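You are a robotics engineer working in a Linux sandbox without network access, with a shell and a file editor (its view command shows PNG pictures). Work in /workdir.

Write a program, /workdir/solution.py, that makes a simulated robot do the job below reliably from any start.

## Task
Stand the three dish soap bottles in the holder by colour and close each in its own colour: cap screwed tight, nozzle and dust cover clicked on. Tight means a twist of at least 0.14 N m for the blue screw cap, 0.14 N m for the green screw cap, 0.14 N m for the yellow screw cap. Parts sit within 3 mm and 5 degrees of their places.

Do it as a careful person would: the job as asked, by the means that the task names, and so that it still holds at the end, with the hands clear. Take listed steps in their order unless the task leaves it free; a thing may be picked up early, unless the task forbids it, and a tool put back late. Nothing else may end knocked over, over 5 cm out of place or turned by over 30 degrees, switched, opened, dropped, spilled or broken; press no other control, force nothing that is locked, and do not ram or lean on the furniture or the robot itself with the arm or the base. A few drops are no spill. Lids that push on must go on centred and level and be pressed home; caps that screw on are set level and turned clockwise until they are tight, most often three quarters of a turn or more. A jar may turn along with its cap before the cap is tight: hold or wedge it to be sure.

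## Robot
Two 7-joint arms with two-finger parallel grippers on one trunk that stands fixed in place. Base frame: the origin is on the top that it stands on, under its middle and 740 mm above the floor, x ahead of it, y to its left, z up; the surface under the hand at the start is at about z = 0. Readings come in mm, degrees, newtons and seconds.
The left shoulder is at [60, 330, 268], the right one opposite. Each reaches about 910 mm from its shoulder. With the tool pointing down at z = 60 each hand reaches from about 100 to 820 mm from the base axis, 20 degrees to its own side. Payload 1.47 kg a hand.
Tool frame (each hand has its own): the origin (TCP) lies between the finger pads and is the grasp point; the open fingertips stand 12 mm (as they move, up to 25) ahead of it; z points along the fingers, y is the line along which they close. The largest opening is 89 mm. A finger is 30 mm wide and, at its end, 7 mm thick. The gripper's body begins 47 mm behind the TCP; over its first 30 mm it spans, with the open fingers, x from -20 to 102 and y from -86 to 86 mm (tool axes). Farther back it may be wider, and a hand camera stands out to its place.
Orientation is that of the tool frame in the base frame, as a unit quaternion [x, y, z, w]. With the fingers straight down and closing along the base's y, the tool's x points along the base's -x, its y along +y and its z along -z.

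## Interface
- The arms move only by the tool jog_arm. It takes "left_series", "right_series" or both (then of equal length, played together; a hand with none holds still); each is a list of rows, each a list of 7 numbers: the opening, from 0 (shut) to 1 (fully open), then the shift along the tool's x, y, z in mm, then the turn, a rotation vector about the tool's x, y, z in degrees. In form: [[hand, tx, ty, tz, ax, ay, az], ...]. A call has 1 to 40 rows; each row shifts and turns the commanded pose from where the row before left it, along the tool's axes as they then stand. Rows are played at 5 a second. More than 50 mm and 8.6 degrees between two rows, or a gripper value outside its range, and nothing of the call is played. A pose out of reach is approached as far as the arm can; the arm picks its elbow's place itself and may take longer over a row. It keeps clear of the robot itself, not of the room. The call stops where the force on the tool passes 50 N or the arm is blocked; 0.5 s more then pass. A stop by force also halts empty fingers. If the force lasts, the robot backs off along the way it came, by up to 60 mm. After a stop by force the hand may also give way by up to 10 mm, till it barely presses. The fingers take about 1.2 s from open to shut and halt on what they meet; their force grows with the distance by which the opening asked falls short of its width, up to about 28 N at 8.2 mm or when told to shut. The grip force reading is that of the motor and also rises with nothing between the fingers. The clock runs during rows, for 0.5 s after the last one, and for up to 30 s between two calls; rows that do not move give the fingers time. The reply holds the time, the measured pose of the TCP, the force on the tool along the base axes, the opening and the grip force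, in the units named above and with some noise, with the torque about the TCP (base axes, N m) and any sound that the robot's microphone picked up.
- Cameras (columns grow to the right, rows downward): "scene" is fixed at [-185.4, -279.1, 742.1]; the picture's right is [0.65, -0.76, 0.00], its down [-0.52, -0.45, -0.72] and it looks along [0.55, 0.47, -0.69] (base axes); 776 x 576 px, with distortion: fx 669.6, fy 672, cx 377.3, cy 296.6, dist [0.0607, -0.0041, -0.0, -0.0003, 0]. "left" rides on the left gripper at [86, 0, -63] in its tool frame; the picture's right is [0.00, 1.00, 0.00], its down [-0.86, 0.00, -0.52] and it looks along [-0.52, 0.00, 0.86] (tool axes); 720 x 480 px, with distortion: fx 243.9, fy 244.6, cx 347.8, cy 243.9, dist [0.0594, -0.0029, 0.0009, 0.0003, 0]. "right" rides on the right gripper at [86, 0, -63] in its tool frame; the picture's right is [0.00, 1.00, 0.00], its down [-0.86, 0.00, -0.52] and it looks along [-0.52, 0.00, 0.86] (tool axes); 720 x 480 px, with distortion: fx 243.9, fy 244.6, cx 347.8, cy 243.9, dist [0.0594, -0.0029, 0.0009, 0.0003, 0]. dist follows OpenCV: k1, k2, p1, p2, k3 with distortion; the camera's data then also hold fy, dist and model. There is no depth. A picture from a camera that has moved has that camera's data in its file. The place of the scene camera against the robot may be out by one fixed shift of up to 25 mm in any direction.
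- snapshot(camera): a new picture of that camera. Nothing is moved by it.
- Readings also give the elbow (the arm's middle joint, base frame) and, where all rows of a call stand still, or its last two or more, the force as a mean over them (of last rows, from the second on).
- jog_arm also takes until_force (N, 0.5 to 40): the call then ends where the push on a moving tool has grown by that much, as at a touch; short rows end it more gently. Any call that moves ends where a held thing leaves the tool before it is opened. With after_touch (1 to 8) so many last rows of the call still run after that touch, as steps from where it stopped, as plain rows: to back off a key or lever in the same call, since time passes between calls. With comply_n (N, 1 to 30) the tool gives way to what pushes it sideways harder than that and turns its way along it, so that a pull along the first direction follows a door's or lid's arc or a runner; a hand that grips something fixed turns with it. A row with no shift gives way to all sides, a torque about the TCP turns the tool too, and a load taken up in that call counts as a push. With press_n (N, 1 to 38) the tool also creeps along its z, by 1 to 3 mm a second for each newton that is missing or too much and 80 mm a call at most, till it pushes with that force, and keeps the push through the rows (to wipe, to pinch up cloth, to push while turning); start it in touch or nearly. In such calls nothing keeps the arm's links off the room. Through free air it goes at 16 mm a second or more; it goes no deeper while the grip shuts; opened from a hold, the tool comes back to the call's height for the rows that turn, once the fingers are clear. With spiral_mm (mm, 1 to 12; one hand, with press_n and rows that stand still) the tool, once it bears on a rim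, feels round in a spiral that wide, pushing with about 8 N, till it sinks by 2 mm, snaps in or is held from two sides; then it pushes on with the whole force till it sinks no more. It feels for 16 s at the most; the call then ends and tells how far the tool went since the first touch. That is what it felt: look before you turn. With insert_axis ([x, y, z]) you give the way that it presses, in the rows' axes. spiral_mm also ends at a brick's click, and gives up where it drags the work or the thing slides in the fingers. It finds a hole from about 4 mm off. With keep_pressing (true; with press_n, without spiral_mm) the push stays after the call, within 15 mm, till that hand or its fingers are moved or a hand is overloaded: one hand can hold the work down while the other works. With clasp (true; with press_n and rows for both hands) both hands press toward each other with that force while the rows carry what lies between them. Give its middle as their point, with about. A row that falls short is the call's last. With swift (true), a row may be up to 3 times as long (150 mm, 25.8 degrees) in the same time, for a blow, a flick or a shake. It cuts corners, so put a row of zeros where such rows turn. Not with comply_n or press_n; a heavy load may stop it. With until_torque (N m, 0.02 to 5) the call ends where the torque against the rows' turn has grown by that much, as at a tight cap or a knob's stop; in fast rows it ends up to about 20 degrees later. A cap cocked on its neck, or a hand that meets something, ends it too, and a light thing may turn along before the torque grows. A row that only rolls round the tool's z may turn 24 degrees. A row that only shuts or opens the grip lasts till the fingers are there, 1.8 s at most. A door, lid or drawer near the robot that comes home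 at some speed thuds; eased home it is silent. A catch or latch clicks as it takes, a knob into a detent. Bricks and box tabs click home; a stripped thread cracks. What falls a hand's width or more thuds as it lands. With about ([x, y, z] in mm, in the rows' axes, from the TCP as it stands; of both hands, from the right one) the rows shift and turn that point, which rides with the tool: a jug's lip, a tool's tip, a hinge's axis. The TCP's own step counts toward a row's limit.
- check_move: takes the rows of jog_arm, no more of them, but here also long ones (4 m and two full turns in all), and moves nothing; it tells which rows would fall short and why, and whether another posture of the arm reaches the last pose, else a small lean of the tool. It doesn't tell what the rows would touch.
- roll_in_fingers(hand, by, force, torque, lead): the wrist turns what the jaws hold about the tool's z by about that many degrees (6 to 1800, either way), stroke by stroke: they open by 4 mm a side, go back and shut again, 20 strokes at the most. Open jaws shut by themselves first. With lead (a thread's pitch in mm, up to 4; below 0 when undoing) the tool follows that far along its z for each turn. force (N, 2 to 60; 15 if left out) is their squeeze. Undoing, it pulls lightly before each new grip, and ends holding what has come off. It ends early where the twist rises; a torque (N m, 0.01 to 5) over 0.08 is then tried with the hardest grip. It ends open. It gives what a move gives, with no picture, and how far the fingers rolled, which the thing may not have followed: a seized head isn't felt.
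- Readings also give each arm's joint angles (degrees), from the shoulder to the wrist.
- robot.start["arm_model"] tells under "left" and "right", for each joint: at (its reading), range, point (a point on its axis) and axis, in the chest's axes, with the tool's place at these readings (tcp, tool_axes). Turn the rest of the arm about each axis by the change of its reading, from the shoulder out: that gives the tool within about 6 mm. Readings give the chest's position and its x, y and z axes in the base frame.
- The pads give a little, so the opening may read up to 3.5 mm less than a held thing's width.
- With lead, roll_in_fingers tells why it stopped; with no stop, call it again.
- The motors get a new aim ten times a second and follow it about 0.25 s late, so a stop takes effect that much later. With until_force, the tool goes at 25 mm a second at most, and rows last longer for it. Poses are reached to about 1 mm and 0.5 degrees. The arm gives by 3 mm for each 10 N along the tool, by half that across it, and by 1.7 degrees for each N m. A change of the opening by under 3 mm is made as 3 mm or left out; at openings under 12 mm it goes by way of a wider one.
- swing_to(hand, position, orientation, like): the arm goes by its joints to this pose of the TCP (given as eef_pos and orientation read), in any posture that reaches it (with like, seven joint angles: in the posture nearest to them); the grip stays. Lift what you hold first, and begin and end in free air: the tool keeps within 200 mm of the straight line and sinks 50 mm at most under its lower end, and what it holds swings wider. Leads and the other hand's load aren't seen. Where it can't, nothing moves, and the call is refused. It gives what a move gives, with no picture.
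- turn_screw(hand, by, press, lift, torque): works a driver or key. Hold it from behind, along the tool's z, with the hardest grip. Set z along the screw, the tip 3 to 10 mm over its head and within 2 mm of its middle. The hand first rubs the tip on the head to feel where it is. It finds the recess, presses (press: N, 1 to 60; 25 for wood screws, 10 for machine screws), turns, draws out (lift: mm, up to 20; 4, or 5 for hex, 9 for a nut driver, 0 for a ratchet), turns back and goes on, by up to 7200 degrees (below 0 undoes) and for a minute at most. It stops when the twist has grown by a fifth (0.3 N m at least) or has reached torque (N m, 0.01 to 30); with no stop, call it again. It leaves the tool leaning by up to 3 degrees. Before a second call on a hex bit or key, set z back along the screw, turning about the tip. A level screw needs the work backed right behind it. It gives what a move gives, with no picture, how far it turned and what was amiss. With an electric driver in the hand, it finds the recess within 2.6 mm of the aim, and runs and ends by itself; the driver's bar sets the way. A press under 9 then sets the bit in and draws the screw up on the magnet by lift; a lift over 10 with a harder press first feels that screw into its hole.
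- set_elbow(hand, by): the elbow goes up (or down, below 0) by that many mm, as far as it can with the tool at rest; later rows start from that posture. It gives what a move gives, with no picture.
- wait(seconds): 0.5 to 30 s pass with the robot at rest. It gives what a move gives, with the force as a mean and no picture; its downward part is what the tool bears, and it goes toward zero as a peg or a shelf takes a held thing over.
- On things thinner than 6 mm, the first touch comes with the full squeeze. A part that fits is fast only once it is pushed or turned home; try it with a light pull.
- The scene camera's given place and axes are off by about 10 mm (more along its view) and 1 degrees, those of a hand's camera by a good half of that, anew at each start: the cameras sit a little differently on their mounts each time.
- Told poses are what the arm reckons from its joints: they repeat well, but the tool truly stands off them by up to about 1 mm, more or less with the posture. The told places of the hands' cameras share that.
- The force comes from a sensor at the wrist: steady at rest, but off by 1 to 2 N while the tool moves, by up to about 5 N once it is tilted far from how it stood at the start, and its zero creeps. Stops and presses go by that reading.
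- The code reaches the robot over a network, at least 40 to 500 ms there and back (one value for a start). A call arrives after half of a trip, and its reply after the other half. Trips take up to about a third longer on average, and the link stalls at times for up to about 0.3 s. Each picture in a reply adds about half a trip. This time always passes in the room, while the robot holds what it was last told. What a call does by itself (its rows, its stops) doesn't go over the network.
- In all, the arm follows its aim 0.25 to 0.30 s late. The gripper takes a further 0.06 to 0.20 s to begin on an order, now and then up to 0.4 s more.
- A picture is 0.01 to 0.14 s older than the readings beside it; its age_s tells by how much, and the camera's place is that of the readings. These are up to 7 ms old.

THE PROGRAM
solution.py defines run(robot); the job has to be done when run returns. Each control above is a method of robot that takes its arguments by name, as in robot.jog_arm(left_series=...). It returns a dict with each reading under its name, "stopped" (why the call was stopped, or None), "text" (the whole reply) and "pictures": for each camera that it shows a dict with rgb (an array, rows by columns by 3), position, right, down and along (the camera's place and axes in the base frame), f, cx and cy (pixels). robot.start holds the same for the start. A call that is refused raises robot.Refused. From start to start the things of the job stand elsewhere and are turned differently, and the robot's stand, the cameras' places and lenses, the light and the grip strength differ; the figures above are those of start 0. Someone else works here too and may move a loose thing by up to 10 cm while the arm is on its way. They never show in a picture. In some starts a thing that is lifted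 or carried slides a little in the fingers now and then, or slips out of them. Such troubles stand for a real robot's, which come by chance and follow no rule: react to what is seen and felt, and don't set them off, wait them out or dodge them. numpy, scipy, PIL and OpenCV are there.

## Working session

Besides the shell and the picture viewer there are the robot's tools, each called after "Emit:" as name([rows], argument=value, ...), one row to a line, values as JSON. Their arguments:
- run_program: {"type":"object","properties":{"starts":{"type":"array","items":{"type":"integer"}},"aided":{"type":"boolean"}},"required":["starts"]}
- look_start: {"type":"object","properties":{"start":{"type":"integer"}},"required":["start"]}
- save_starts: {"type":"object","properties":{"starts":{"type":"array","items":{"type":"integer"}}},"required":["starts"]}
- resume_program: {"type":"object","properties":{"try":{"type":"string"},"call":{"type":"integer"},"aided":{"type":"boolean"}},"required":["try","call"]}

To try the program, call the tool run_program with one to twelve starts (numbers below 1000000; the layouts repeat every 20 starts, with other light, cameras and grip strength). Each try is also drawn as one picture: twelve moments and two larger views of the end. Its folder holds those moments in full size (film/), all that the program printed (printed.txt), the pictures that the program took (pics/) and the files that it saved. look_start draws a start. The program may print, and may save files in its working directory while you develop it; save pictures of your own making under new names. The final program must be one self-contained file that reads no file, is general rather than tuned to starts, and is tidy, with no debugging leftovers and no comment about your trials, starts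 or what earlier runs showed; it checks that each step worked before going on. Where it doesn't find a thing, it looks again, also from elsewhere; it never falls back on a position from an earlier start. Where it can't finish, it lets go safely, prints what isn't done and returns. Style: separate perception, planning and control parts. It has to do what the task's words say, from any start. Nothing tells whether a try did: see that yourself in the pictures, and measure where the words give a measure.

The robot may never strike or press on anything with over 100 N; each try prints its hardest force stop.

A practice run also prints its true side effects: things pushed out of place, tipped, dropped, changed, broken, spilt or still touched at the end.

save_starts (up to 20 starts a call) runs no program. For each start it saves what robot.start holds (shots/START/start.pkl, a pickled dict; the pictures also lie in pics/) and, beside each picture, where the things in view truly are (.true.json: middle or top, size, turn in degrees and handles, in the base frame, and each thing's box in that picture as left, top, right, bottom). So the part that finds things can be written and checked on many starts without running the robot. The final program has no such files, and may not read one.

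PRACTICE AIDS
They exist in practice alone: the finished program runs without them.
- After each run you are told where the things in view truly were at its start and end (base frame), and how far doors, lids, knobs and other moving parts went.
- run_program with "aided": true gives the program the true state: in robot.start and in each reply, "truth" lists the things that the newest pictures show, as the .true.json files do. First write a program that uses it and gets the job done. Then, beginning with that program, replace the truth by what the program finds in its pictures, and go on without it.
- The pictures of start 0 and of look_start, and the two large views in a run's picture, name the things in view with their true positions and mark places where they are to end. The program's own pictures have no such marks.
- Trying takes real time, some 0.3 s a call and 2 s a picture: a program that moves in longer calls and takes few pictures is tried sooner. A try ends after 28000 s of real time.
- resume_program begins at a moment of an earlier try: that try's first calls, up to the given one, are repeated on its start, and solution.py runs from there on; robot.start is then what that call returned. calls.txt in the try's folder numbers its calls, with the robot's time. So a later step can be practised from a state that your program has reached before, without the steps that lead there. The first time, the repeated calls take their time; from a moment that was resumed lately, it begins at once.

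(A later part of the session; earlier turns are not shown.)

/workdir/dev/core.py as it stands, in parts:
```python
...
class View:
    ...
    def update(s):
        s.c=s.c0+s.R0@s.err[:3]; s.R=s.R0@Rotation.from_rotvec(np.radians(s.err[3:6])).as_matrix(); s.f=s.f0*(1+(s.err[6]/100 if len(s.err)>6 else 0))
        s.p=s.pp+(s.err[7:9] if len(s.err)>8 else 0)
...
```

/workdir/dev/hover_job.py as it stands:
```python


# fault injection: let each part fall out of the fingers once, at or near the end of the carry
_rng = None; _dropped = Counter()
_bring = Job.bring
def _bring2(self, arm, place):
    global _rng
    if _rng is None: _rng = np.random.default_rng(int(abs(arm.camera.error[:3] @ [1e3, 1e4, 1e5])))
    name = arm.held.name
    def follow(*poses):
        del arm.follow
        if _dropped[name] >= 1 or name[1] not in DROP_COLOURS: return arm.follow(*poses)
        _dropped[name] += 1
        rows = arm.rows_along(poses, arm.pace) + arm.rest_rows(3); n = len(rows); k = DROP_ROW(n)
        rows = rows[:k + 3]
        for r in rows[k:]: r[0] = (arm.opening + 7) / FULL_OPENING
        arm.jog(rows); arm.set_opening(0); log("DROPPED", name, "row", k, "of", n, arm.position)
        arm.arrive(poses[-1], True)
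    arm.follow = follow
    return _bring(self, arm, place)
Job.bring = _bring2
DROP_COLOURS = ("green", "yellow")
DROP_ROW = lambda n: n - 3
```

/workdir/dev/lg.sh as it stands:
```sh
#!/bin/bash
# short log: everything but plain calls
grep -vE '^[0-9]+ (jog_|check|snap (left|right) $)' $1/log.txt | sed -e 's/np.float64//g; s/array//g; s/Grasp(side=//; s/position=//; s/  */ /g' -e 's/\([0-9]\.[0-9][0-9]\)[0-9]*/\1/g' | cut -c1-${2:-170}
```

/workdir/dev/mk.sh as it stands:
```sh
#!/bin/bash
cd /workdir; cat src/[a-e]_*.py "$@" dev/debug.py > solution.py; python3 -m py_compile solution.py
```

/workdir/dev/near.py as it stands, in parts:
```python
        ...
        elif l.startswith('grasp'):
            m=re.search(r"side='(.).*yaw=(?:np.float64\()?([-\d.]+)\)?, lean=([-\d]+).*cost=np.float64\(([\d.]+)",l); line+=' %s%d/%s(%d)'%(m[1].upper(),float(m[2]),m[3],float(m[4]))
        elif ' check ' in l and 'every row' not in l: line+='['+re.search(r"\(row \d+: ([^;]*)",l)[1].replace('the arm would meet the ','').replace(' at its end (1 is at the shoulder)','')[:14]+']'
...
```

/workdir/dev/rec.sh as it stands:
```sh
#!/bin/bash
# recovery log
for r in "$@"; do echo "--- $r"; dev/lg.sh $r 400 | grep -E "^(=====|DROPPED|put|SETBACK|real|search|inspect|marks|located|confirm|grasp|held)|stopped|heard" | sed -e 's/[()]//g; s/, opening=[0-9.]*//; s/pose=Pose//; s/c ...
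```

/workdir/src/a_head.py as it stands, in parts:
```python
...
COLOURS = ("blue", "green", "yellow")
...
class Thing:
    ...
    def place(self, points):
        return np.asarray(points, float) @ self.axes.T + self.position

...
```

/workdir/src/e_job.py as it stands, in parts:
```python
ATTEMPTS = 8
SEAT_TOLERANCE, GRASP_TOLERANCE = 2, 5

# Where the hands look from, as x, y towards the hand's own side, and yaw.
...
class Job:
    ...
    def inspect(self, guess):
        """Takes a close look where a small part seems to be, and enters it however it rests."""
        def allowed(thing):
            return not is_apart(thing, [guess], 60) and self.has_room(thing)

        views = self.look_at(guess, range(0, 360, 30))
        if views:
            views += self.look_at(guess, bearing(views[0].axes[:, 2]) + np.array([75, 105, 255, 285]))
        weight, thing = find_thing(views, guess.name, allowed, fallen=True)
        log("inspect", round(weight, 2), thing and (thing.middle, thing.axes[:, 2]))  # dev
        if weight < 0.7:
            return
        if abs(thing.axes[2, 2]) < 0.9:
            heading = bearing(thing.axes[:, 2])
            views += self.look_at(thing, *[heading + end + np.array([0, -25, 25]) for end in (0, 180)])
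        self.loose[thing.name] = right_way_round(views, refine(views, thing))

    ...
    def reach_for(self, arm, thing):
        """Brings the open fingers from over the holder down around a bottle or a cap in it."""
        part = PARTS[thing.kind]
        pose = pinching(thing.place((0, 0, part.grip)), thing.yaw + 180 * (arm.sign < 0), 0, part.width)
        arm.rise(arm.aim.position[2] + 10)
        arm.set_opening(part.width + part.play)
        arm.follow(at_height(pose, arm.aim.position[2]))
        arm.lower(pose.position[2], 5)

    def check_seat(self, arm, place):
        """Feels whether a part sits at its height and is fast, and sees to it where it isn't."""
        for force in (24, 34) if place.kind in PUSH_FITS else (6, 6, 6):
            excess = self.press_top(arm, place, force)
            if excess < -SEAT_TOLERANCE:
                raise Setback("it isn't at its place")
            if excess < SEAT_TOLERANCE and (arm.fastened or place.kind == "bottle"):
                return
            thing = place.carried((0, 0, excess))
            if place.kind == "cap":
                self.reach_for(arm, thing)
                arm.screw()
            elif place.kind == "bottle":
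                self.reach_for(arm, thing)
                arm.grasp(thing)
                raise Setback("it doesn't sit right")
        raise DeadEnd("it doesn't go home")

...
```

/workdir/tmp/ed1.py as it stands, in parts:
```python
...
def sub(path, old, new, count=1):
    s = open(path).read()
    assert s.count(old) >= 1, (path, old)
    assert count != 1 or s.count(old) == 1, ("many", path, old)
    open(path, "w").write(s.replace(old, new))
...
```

Emit:
run_program(starts=[21,23], aided=true)

```text
start 21: the program ran to its end; ended at 857 s after 325 calls; force stops 0; side effects: none; picture: runs/036_start21/film.png
truly, at the start (base frame, mm): blue dish soap bottle middle [330.0, -245.0, 69.0], turned -89.0 degrees; green dish soap bottle middle [382.0, 242.0, 69.0], turned -156.0 degrees; yellow dish soap bottle middle [417.0, 341.0, 69.0], turned -161.0 degrees; blue screw cap middle [207.0, 314.0, 18.0], turned 151.0 degrees; blue nozzle middle [249.0, -75.0, 9.0], turned -99.0 degrees; blue dust cover middle [241.0, 122.0, 13.0], turned -144.0 degrees; green screw cap middle [400.0, -181.0, 18.0], turned 3.0 degrees; green nozzle middle [126.0, 31.0, 9.0], turned -171.0 degrees; green dust cover middle [264.0, -12.0, 13.0], turned -174.0 degrees; yellow screw cap middle [309.0, 212.0, 18.0], turned -69.0 degrees; yellow nozzle middle [235.0, -133.0, 9.0], turned -176.0 degrees; yellow dust cover middle [234.0, 246.0, 13.0], turned 158.0 degrees; leaflet middle [553.0, -37.0, 133.0], turned -89.0 degrees; pump barrel middle [360.0, -335.0, 42.0], turned -90.0 degrees; ball cage middle [270.0, -335.0, 9.0], turned -90.0 degrees; gasket middle [337.0, -425.0, 19.0], turned -90.0 degrees
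truly, at the end (base frame, mm): blue dish soap bottle middle [340.0, 85.0, 77.0], turned -90.0 degrees; green dish soap bottle middle [340.0, 0.0, 77.0], turned 90.0 degrees; yellow dish soap bottle middle [340.0, -86.0, 77.0], turned -90.0 degrees; blue screw cap middle [340.0, 85.0, 148.0], turned -79.0 degrees; blue nozzle middle [340.0, 85.0, 161.0], turned -18.0 degrees; blue dust cover middle [340.0, 85.0, 161.0], turned -155.0 degrees; green screw cap middle [340.0, 0.0, 148.0], turned 94.0 degrees; green dust cover middle [340.0, 0.0, 161.0], turned -79.0 degrees; yellow screw cap middle [340.0, -86.0, 148.0], turned 65.0 degrees; yellow nozzle middle [335.0, -86.0, 169.0], turned 109.0 degrees; yellow dust cover middle [234.0, 246.0, 13.0], turned 158.0 degrees; leaflet middle [569.0, -590.0, 133.0], turned -90.0 degrees; piston middle [360.0, -660.0, 38.0], turned -90.0 degrees; gasket middle [337.0, -425.0, 19.0], turned -90.0 degrees; valve ball middle [275.0, -425.0, 19.0], turned -90.0 degrees; pump barrel middle [360.0, -335.0, 42.0], turned -90.0 degrees
yellow nozzle: it doesn't go home
Not done: yellow nozzle, yellow dust cover

start 23: the program ran to its end; ended at 1417 s after 622 calls; force stops 0; side effects: none; picture: runs/036_start23/film.png
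truly, at the start (base frame, mm): blue dish soap bottle middle [391.0, -188.0, 69.0], turned 40.0 degrees; green dish soap bottle middle [429.0, 157.0, 69.0], turned 101.0 degrees; yellow dish soap bottle middle [389.0, 251.0, 69.0], turned 170.0 degrees; blue screw cap middle [364.0, 326.0, 18.0], turned -153.0 degrees; blue nozzle middle [235.0, -265.0, 9.0], turned -166.0 degrees; blue dust cover middle [156.0, -17.0, 13.0], turned -150.0 degrees; green screw cap middle [263.0, -133.0, 18.0], turned -92.0 degrees; green nozzle middle [262.0, 230.0, 9.0], turned -56.0 degrees; green dust cover middle [257.0, 78.0, 13.0], turned -49.0 degrees; yellow screw cap middle [283.0, 168.0, 18.0], turned -113.0 degrees; yellow nozzle middle [265.0, -10.0, 9.0], turned -90.0 degrees; yellow dust cover middle [328.0, 227.0, 13.0], turned -170.0 degrees; leaflet middle [573.0, 40.0, 133.0], turned -91.0 degrees; pump barrel middle [360.0, -335.0, 42.0], turned -90.0 degrees; ball cage middle [270.0, -335.0, 9.0], turned -90.0 degrees; gasket middle [337.0, -425.0, 19.0], turned -90.0 degrees
truly, at the end (base frame, mm): blue dish soap bottle middle [340.0, 85.0, 77.0], turned 89.0 degrees; green dish soap bottle middle [340.0, 0.0, 77.0], turned -92.0 degrees; yellow dish soap bottle middle [340.0, -85.0, 77.0], turned -90.0 degrees; blue screw cap middle [340.0, 85.0, 148.0], turned 45.0 degrees; blue dust cover middle [340.0, 85.0, 161.0], turned -60.0 degrees; green screw cap middle [340.0, 0.0, 148.0], turned 149.0 degrees; green nozzle middle [425.0, -46.0, 9.0], turned 92.0 degrees; green dust cover middle [257.0, 78.0, 13.0], turned -49.0 degrees; yellow screw cap middle [340.0, -85.0, 148.0], turned -138.0 degrees; yellow dust cover middle [340.0, -85.0, 161.0],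 turned 125.0 degrees; leaflet middle [569.0, -590.0, 133.0], turned -90.0 degrees; piston middle [360.0, -660.0, 38.0], turned -90.0 degrees; gasket middle [337.0, -425.0, 19.0], turned -90.0 degrees; valve ball middle [275.0, -425.0, 19.0], turned -90.0 degrees; pump barrel middle [360.0, -335.0, 42.0], turned -90.0 degrees
green nozzle: it isn't at its place
green nozzle: it is nowhere in sight
yellow nozzle: it isn't at its place
yellow nozzle: the right arm didn't get through
Not done: green nozzle, green dust cover
```

```bash
cd /workdir && awk '/===== yellow nozzle/{p=1} p' runs/036_start21/log.txt | sed -e 's/ q \[[^]]*\]//; s/Tz [-0-9.]*//; s/np.float64//g; s/array//g' | grep -v "check\|^grasp" | cut -c1-170 | awk '/DROPPED/{q=1} q' | head -14; W=190 dev/rec.sh runs/036_start23 | grep -v "^confirm\|stopped in row.*changed" | sed -n '1,70p'
```

```text
DROPPED ('nozzle', 'yellow') row 30 of 33 [339.5 -84.3 216.2]
272 jog_ l 736.2  [339.7, -84.6, 240.0] yaw90.2 F [-0.2, 0.0, -0.2]  w 0.0 22.8 
273 jog_ l 737.3  [339.7, -84.6, 240.0] yaw90.2 F [-0.2, 0.0, -0.2]  w 0.0 22.8 
274 jog_ l 738.4  [340.4, -85.5, 235.8] yaw90.2 F [-0.3, -0.4, 0.1]  w 0.0 22.4 
275 jog_ l 745.8 {'until_force': 24} [342.6, -89.2, 205.4] yaw90.2 F [-0.3, 0.0, 1.8]  w 0.0 22.3 ['stopped in row 34 (left hand): the force on the tool changed by as muc
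top nozzle yellow 12.4
276 jog_ l 746.9  [342.0, -88.0, 228.7] yaw90.2 F [0.0, -0.3, 0.1]  w 0.0 22.8 
277 jog_ l 748.0  [342.0, -88.1, 228.7] yaw90.2 F [0.2, -0.4, -0.2]  w 0.0 22.2 
278 jog_ l 749.1  [342.1, -88.1, 224.6] yaw90.2 F [-0.3, 0.0, 0.1]  w 0.0 22.3 
279 jog_ l 757.0 {'until_force': 34} [347.3, -93.5, 196.8] yaw90.2 F [0.1, 0.3, 1.9]  w 0.0 22.6 ['stopped in row 36 (left hand): the force on the tool changed by as much
top nozzle yellow 3.8
SETBACK yellow nozzle it doesn't go home
===== green dust cover
281 jog_ l 766.0  [344.1, -88.5, 339.5] yaw90.2 F [-0.1, 0.0, 0.1]  w 0.0 22.3 
--- runs/036_start23
===== green nozzle
grasp 'right', [262.6, 231. , 28.7], y230, l0, gap 19.90, c 4.76
held [ 0.5 0. 28.4] 16.96 17.2
DROPPED 'nozzle', 'green' row 40 of 43 [341.8 -0.8 215.9]
SETBACK green nozzle it isn't at its place
===== green nozzle
search 1.42 [425.2, -46.6, 8.5], [-1. , -0.1, 0. ]
grasp 'right', [375.2, 40. , 198.5], y300, l0, gap 20.70, c 12.29
grasp 'left', [ 354.2, -117. , 198.5], y44.75, l0, gap 21.32, c 16.32
inspect 0.64 [424.6, -46.7, 8.5], [1. , 0.2, 0. ]
search 0.16 [518.4, 116.2, 8.5], [0.6, 0.8, 0. ]
search 0.92 [668.8, 215.7, 8.5], [-1., 0., 0.]
search 0.96 [607.4, 61.3, 8.5], [-1., 0., 0.]
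search 0.93 [534.8, 65.9, 8.5], [ 1., -0., 0.]
SETBACK green nozzle it is nowhere in sight
===== yellow nozzle
grasp 'right', [264.9, -10. , 28.7], y0, l0, gap 7.41, c 15.63
held [-0. 0. 28.3] 17.06 17.2
DROPPED 'nozzle', 'yellow' row 36 of 39 [341.3 -84.4 216. ]
SETBACK yellow nozzle it isn't at its place
===== yellow nozzle
search 0.85 [414. , 55.7, 8.5], [-1. , 0.1, 0. ]
search 2.25 [414. , 54.6, 8.5], [-1. , 0.1, 0. ]
grasp 'left', [364. , -32. , 198.5], y60, l0, gap 20.78, c 10.74
grasp 'left', [554.6, 19.3, 288.5], y165.91, l0, gap 100.0, c 19.33
inspect 1.68 [413.2, 54.4, 8.5], [ 1. , -0.2, 0. ]
grasp 'left', [315.1, 34.9, 198.5], y11.20, l0, gap 20.75, c 14.77
grasp 'left', [555.4, 82.5, 288.5], y191.20, l0, gap 100.0, c 17.71
marks [23.]
marks [20. 24.]
located 'nozzle', 'yellow' [413.2 54.3 8.5] tilt 90 dir -14 true [413.0, 54.0, 9.0], 88, -100.0
grasp 'left', [424.8, 51.3, 27.7], y165.73, l0, gap 7.40, c 138.11
held [-20.4 0. 18.8] 17.02 15.6
putting 0 cost 59
put Pose[ 207.4, -100. , 29.7], y180, l67.0 strain 1
grasp 'left', [ 201.5, -131.9, 76.1], y60, l0, gap 59.59, c 4.31
grasp 'left', [ 220.2, -136.9, 76.1], y90, l0, gap 20.26, c 4.32
grasp 'left', [ 184.2, -109.8, 76.1], y376.15, l0, gap 50.18, c 4.50
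inspect 1.88 [212.7, -99.6, 8.5], [0., 0., 1.]
marks []
marks [55.]
located 'nozzle', 'yellow' [213. -99.5 8.5] tilt 180 dir 0 true [213.0, -100.0, 9.0], 180, -33.0
grasp 'left', [201.7, -99.5, 30.7], y0.0, l-15, gap 38.17, c 128.13
held [-7.9 0. 16.3] 17.03 16.0
putting late [253, 303, 303]
put Pose[201.2, -95. , 25.9], y195, l64.0 strain 47
grasp 'left', [ 200.9, -122.1, 75. ], y60, l0, gap 56.59, c 4.19
grasp 'left', [183.2, -80.7, 75. ], y346.18, l0, gap 40.38, c 6.83
inspect 1.52 [216.5, -89.9, 8.5], [1. , 0.2, 0. ]
grasp 'left', [ 187.1, -113.1, 73.5], y38.40, l0, gap 49.65, c 4.25
grasp 'left', [294.9, -27.7, 198.5], y218.40, l0, gap 24.99, c 10.60
marks [32. 24.]
marks [30.]
located 'nozzle', 'yellow' [217.2 -89.5 8.5] tilt 90 dir -165 true [218.0, -90.0, 8.0], 88, 102.0
grasp 'left', [206.6, -92.4, 31.1], y-164.53, l45, gap 30.39, c 39.26
held [-2.2 0. 29.4] 17.07 15.6
putting 0 cost 8
put Pose[ 246.2, -164.4, 29.4], y165, l-23.0 strain 1
grasp 'left', [ 267.3, -160.1, 76.1], y180, l0, gap 18.35, c 5.51
grasp 'right', [ 219.2, -124.2, 76.1], y-73.54, l0, gap 17.96, c 4.79
inspect 1.0 [ 239.5, -163.1, 8.5], [-0.3, 1. , 0. ]
grasp 'left', [ 234.9, -200.3, 73.5], y82.95, l0, gap 61.19, c 6.25
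grasp 'left', [ 214. , -135.7, 73.5], y312.95, l0, gap 32.05, c 6.25
marks []
marks [30.]
located 'nozzle', 'yellow' [ 239.5 -162.9 8.5] tilt 90 dir 108 true [238.0, -162.0, 9.0], 180, 120.0
grasp 'right', [ 236.6, -154.1, 30.7], y287.62, l-15, gap 35.07, c 42.36
held [-11.8 0. 25.8] 17.01 15.6
putting 0 cost 70
```

View /workdir/runs/036_start21/film.png

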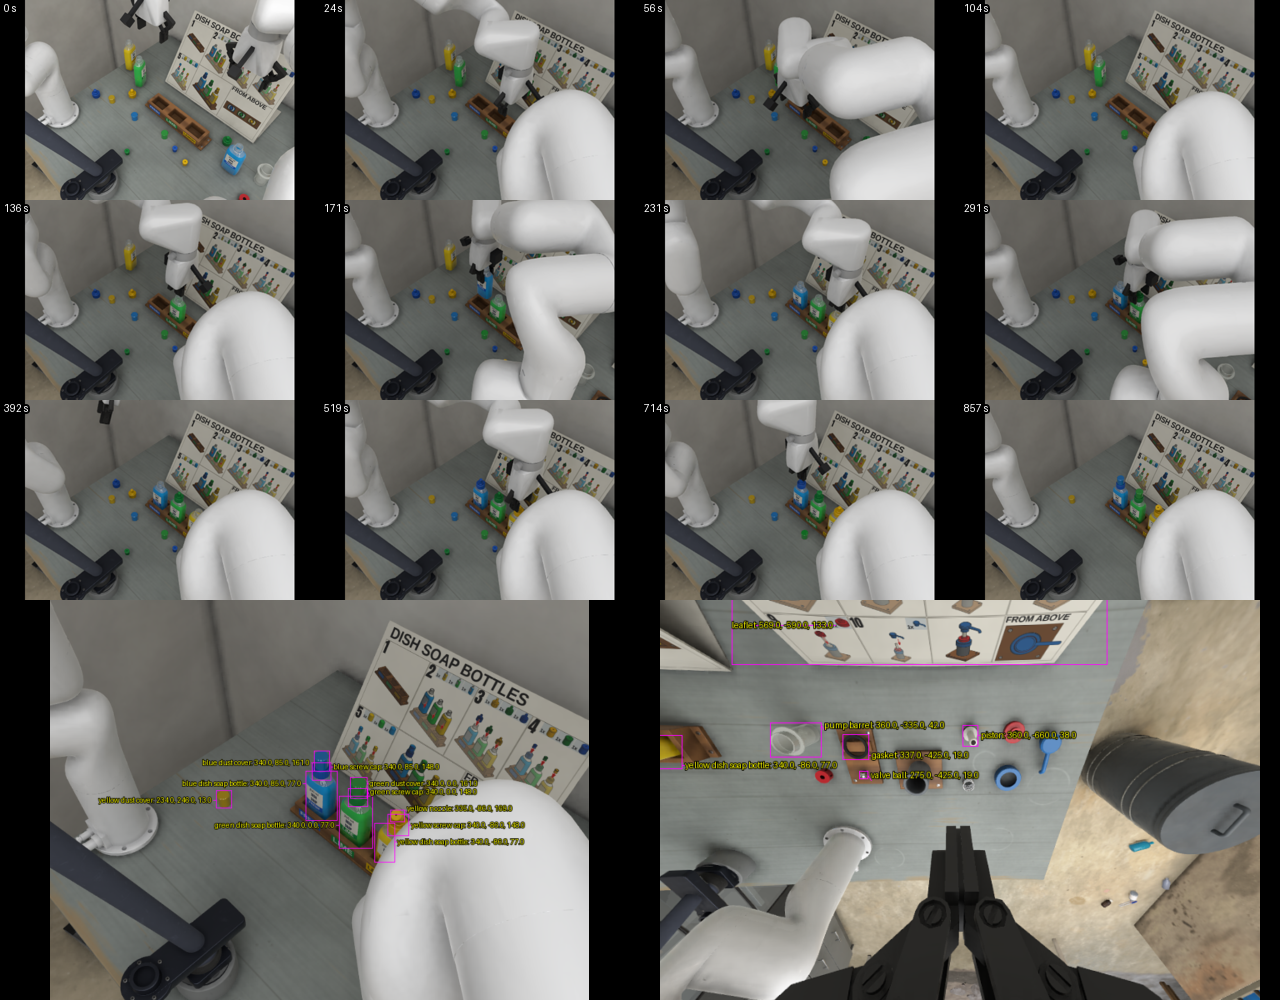

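```bash
cd /workdir && grep -h "^inspect" runs/02[3-9]*/log.txt runs/03*/log.txt | sed 's/array//g' | awk '$2<1.0' | cut -c1-100; cat > tmp/ed11.py <<'EOF'
from ed1 import *
sub(E, '''            elif place.kind == "bottle":
''', '''            elif place.kind == "bottle" or excess > COCKED_EXCESS:
''')
sub(E, "SEAT_TOLERANCE, GRASP_TOLERANCE = 2, 5\n", "SEAT_TOLERANCE, GRASP_TOLERANCE, COCKED_EXCESS = 2, 5, 6\n")
sub(E, "down around a bottle or a cap in it.", "down around a part there.")
sub(E, "if weight < 0.7:", "if weight < 0.5:")
EOF
PYTHONPATH=tmp python3 tmp/ed11.py; cat > dev/mid_job.py <<'EOF'
DROP_COLOURS = COLOURS
DROP_ROW = lambda n: int(_rng.integers(4, max(6, min(n - 4, 32))))
_dropped.update({("bottle", c): 1 for c in COLOURS})
ATTEMPTS = 8
EOF
dev/mk.sh dev/hover_job.py dev/mid_job.py
```

```text
inspected ('bottle', 'green') [382.2 290.4  18. ] [-1. -0. -0.] {'name': 'green dish soap bottle', '
inspected ('bottle', 'green') [382.2 290.5  18. ] [-1. -0. -0.] {'name': 'green dish soap bottle', '
inspected ('bottle', 'green') [382.3 290.6  18. ] [-1. -0. -0.] {'name': 'green dish soap bottle', '
inspected ('bottle', 'green') [406.2 291.6  18. ] [1. 0. 0.] {'name': 'green dish soap bottle', 'cen
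inspect 0.65 (([286.9, 261.5,  69. ]), ([0., 0., 1.]))
inspect 0.0 (([350. , 312.7,  28.1]), ([-0.8,  0.6,  0. ]))
inspected ('cap', 'green') [ 103.9 -670.3   13.6] [-0.2 -0.8 -0.5] {'name': 'green screw cap', 'cent
inspect 0.0 None
inspect 0.73 (([204.4, -74.1,  12.5]), ([0., 0., 1.]))
inspect 0.97 (([254.8, 231.2,  13.6]), ([-0. ,  0.9, -0.5]))
inspect 0.87 (([255. , 231.1,  13.6]), ([-0. ,  0.9, -0.5]))
inspect 0.67 (([247.2, 225. ,  13.6]), ([-0.9, -0. , -0.5]))
inspect 0.0 None
inspect 0.0 None
inspect 0.97 (([143.7, 144.7,  15.5]), ([-0.4,  0.9,  0. ]))
inspect 0.14 (([147.6,  38.6,  15.5]), ([-0.8,  0.6,  0. ]))
inspect 0.05 (([ 174.8, -148.8,   13.6]), ([-0.7, -0.5, -0.5]))
inspect 0.71 (([191.3, -75.9,   8.5]), ([0., 0., 1.]))
inspect 0.76 (([191.3, -75.8,   8.5]), ([0., 0., 1.]))
inspect 0.92 (([191.1, -75.4,   8.5]), ([0., 0., 1.]))
inspect 0.0 None
inspect 0.64 (([424.6, -46.7,   8.5]), ([1. , 0.2, 0. ]))
```

Emit:
run_program(starts=[11,12,13,17], aided=true)

```text
start 11: the program ran to its end; ended at 2042 s after 893 calls; force stops 0; side effects: none; picture: runs/037_start11/film.png
truly, at the start (base frame, mm): blue dish soap bottle middle [373.0, -190.0, 69.0], turned -158.0 degrees; green dish soap bottle middle [381.0, 212.0, 69.0], turned -179.0 degrees; yellow dish soap bottle middle [197.0, 312.0, 69.0], turned -65.0 degrees; blue screw cap middle [353.0, 311.0, 18.0], turned 37.0 degrees; blue nozzle middle [188.0, -116.0, 9.0], turned -150.0 degrees; blue dust cover middle [260.0, -14.0, 13.0], turned -126.0 degrees; green screw cap middle [102.0, -124.0, 18.0], turned 41.0 degrees; green nozzle middle [99.0, 88.0, 9.0], turned 157.0 degrees; green dust cover middle [192.0, -48.0, 13.0], turned -154.0 degrees; yellow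 screw cap middle [207.0, 117.0, 18.0], turned -93.0 degrees; yellow nozzle middle [238.0, -137.0, 9.0], turned -14.0 degrees; yellow dust cover middle [209.0, 206.0, 13.0], turned 167.0 degrees; leaflet middle [543.0, 51.0, 133.0], turned -91.0 degrees; pump barrel middle [360.0, -335.0, 42.0], turned -90.0 degrees; ball cage middle [270.0, -335.0, 9.0], turned -90.0 degrees; gasket middle [337.0, -425.0, 19.0], turned -90.0 degrees
truly, at the end (base frame, mm): blue dish soap bottle middle [340.0, 85.0, 77.0], turned -90.0 degrees; green dish soap bottle middle [340.0, 1.0, 77.0], turned -90.0 degrees; yellow dish soap bottle middle [340.0, -86.0, 77.0], turned -90.0 degrees; blue screw cap middle [340.0, 85.0, 148.0], turned -144.0 degrees; blue dust cover middle [340.0, 85.0, 161.0], turned 136.0 degrees; green screw cap middle [340.0, 1.0, 148.0], turned 164.0 degrees; green dust cover middle [340.0, 1.0, 161.0], turned -117.0 degrees; yellow screw cap middle [339.0, -86.0, 148.0], turned -88.0 degrees; yellow dust cover middle [339.0, -86.0, 161.0], turned 91.0 degrees; leaflet middle [569.0, -590.0, 133.0], turned -90.0 degrees; piston middle [360.0, -660.0, 38.0], turned -90.0 degrees; gasket middle [337.0, -425.0, 19.0], turned -90.0 degrees; valve ball middle [275.0, -425.0, 19.0], turned -90.0 degrees; pump barrel middle [360.0, -335.0, 42.0], turned -90.0 degrees
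blue screw cap: it slipped out of the fingers
green screw cap: it slipped out of the fingers
yellow screw cap: it slipped out of the fingers
blue nozzle: it slipped out of the fingers
green nozzle: it slipped out of the fingers
yellow nozzle: it slipped out of the fingers
blue dust cover: it slipped out of the fingers
green dust cover: it slipped out of the fingers
yellow dust cover: it slipped out of the fingers
All three bottles are closed.

start 12: the program ran to its end; ended at 2730 s after 1215 calls; force stops 0; side effects: none; picture: runs/037_start12/film.png
truly, at the start (base frame, mm): blue dish soap bottle middle [313.0, -228.0, 69.0], turned 118.0 degrees; green dish soap bottle middle [419.0, 147.0, 69.0], turned -64.0 degrees; yellow dish soap bottle middle [486.0, 306.0, 69.0], turned -104.0 degrees; blue screw cap middle [281.0, 330.0, 18.0], turned -106.0 degrees; blue nozzle middle [198.0, -95.0, 9.0], turned -86.0 degrees; blue dust cover middle [218.0, 113.0, 13.0], turned 53.0 degrees; green screw cap middle [244.0, -143.0, 18.0], turned 78.0 degrees; green nozzle middle [258.0, 174.0, 9.0], turned -70.0 degrees; green dust cover middle [264.0, 50.0, 13.0], turned 129.0 degrees; yellow screw cap middle [326.0, 207.0, 18.0], turned -31.0 degrees; yellow nozzle middle [202.0, 43.0, 9.0], turned 50.0 degrees; yellow dust cover middle [267.0, 252.0, 13.0], turned -130.0 degrees; leaflet middle [576.0, -11.0, 133.0], turned -92.0 degrees; pump barrel middle [360.0, -335.0, 42.0], turned -90.0 degrees; ball cage middle [270.0, -335.0, 9.0], turned -90.0 degrees
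truly, at the end (base frame, mm): blue dish soap bottle middle [339.0, 86.0, 77.0], turned 90.0 degrees; green dish soap bottle middle [340.0, 0.0, 77.0], turned 90.0 degrees; yellow dish soap bottle middle [340.0, -85.0, 77.0], turned -91.0 degrees; blue screw cap middle [339.0, 86.0, 148.0], turned -56.0 degrees; blue dust cover middle [339.0, 86.0, 161.0], turned 18.0 degrees; green screw cap middle [340.0, 0.0, 148.0], turned 64.0 degrees; green nozzle middle [131.0, 326.0, 8.0], turned 179.0 degrees; green dust cover middle [264.0, 50.0, 13.0], turned 129.0 degrees; yellow screw cap middle [340.0, -85.0, 148.0], turned -165.0 degrees; yellow nozzle middle [340.0, -85.0, 161.0], turned 36.0 degrees; yellow dust cover middle [340.0, -85.0, 161.0], turned 180.0 degrees; leaflet middle [569.0, -590.0, 133.0], turned -90.0 degrees; piston middle [360.0, -660.0, 38.0], turned -90.0 degrees; gasket middle [337.0, -425.0, 19.0], turned -90.0 degrees; valve ball middle [275.0, -425.0, 19.0], turned -90.0 degrees; pump barrel middle [360.0, -335.0, 42.0], turned -90.0 degrees
green screw cap: it slipped out of the fingers
blue screw cap: it slipped out of the fingers
yellow screw cap: it slipped out of the fingers
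green nozzle: it slipped out of the fingers
green nozzle: no hand can get at it
green nozzle: no hand can get at it
green nozzle: no hand can get at it
green nozzle: no hand can get at it
green nozzle: no hand can get at it
green nozzle: no hand can get at it
green nozzle: no hand can get at it
blue nozzle: it slipped out of the fingers
yellow nozzle: it slipped out of the fingers
blue dust cover: it slipped out of the fingers
yellow dust cover: it slipped out of the fingers
Not done: green nozzle, green dust cover

start 13: the program ran to its end; ended at 1799 s after 855 calls; force stops 0; side effects: none; picture: runs/037_start13/film.png
truly, at the start (base frame, mm): blue dish soap bottle middle [358.0, -251.0, 69.0], turned -105.0 degrees; green dish soap bottle middle [350.0, 172.0, 69.0], turned 79.0 degrees; yellow dish soap bottle middle [330.0, 339.0, 69.0], turned 17.0 degrees; blue screw cap middle [200.0, 279.0, 18.0], turned 136.0 degrees; blue nozzle middle [337.0, -176.0, 9.0], turned 81.0 degrees; blue dust cover middle [271.0, 41.0, 13.0], turned -97.0 degrees; green screw cap middle [124.0, -152.0, 18.0], turned -15.0 degrees; green nozzle middle [170.0, 33.0, 9.0], turned 100.0 degrees; green dust cover middle [217.0, 2.0, 13.0], turned -10.0 degrees; yellow screw cap middle [262.0, 247.0, 18.0], turned -123.0 degrees; yellow nozzle middle [227.0, -123.0, 9.0], turned 111.0 degrees; yellow dust cover middle [124.0, 232.0, 13.0], turned -120.0 degrees; leaflet middle [500.0, 34.0, 133.0], turned -93.0 degrees; pump barrel middle [360.0, -335.0, 42.0], turned -90.0 degrees; ball cage middle [270.0, -335.0, 9.0], turned -90.0 degrees; gasket middle [337.0, -425.0, 19.0], turned -90.0 degrees
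truly, at the end (base frame, mm): 
green screw cap: it slipped out of the fingers
blue screw cap: it slipped out of the fingers
yellow screw cap: it slipped out of the fingers
yellow screw cap: the fingers met something
yellow screw cap: the fingers met something
yellow screw cap: the fingers met something
green nozzle: it slipped out of the fingers
green nozzle: it is nowhere in sight
blue nozzle: it slipped out of the fingers
yellow nozzle: it slipped out of the fingers
yellow nozzle: the fingers met something
blue dust cover: it slipped out of the fingers
yellow dust cover: it slipped out of the fingers
Not done: green nozzle, green dust cover

start 17: the program ran to its end; ended at 2898 s after 1135 calls; force stops 0; side effects: none; picture: runs/037_start17/film.png
truly, at the start (base frame, mm): blue dish soap bottle middle [404.0, -245.0, 69.0], turned 160.0 degrees; green dish soap bottle middle [307.0, 258.0, 69.0], turned 41.0 degrees; yellow dish soap bottle middle [389.0, 262.0, 69.0], turned -6.0 degrees; blue screw cap middle [332.0, 325.0, 18.0], turned -168.0 degrees; blue nozzle middle [243.0, -105.0, 9.0], turned -63.0 degrees; blue dust cover middle [264.0, 100.0, 13.0], turned -101.0 degrees; green screw cap middle [292.0, -276.0, 18.0], turned -16.0 degrees; green nozzle middle [211.0, 37.0, 9.0], turned -153.0 degrees; green dust cover middle [409.0, -72.0, 13.0], turned -106.0 degrees; yellow screw cap middle [254.0, 152.0, 18.0], turned -12.0 degrees; yellow nozzle middle [224.0, -47.0, 9.0], turned 172.0 degrees; yellow dust cover middle [189.0, 209.0, 13.0], turned 178.0 degrees; leaflet middle [556.0, 76.0, 133.0], turned -95.0 degrees; pump barrel middle [360.0, -335.0, 42.0], turned -90.0 degrees; ball cage middle [270.0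, -335.0, 9.0], turned -90.0 degrees; gasket middle [337.0, -425.0, 19.0], turned -90.0 degrees
truly, at the end (base frame, mm): blue dish soap bottle middle [340.0, 85.0, 77.0], turned -89.0 degrees; green dish soap bottle middle [340.0, 0.0, 77.0], turned 91.0 degrees; yellow dish soap bottle middle [340.0, -85.0, 77.0], turned 91.0 degrees; blue screw cap middle [340.0, 85.0, 148.0], turned -38.0 degrees; blue dust cover middle [340.0, 85.0, 161.0], turned 157.0 degrees; green screw cap middle [340.0, 0.0, 148.0], turned 59.0 degrees; green nozzle middle [340.0, 0.0, 161.0], turned -38.0 degrees; green dust cover middle [340.0, 0.0, 161.0], turned 168.0 degrees; yellow screw cap middle [340.0, -85.0, 148.0], turned 114.0 degrees; yellow nozzle middle [53.0, -19.0, 9.0], turned 1.0 degrees; yellow dust cover middle [189.0, 209.0, 13.0], turned 178.0 degrees; leaflet middle [569.0, -590.0, 133.0], turned -90.0 degrees; piston middle [360.0, -660.0, 38.0], turned -90.0 degrees; gasket middle [337.0, -425.0, 19.0], turned -90.0 degrees; valve ball middle [275.0, -425.0, 19.0], turned -90.0 degrees; pump barrel middle [360.0, -335.0, 42.0], turned -90.0 degrees
making room: it isn't where it was
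blue screw cap: it slipped out of the fingers
green screw cap: it slipped out of the fingers
yellow screw cap: it slipped out of the fingers
blue nozzle: it slipped out of the fingers
green nozzle: it slipped out of the fingers
yellow nozzle: it slipped out of the fingers
yellow nozzle: it isn't where it was
yellow nozzle: the left arm didn't get through
yellow nozzle: the right arm didn't get through
yellow nozzle: no hand can get at it
yellow nozzle: no hand can get at it
yellow nozzle: no hand can get at it
yellow nozzle: no hand can get at it
blue dust cover: it slipped out of the fingers
green dust cover: it slipped out of the fingers
green dust cover: it didn't find its way in
Not done: yellow nozzle, yellow dust cover
```

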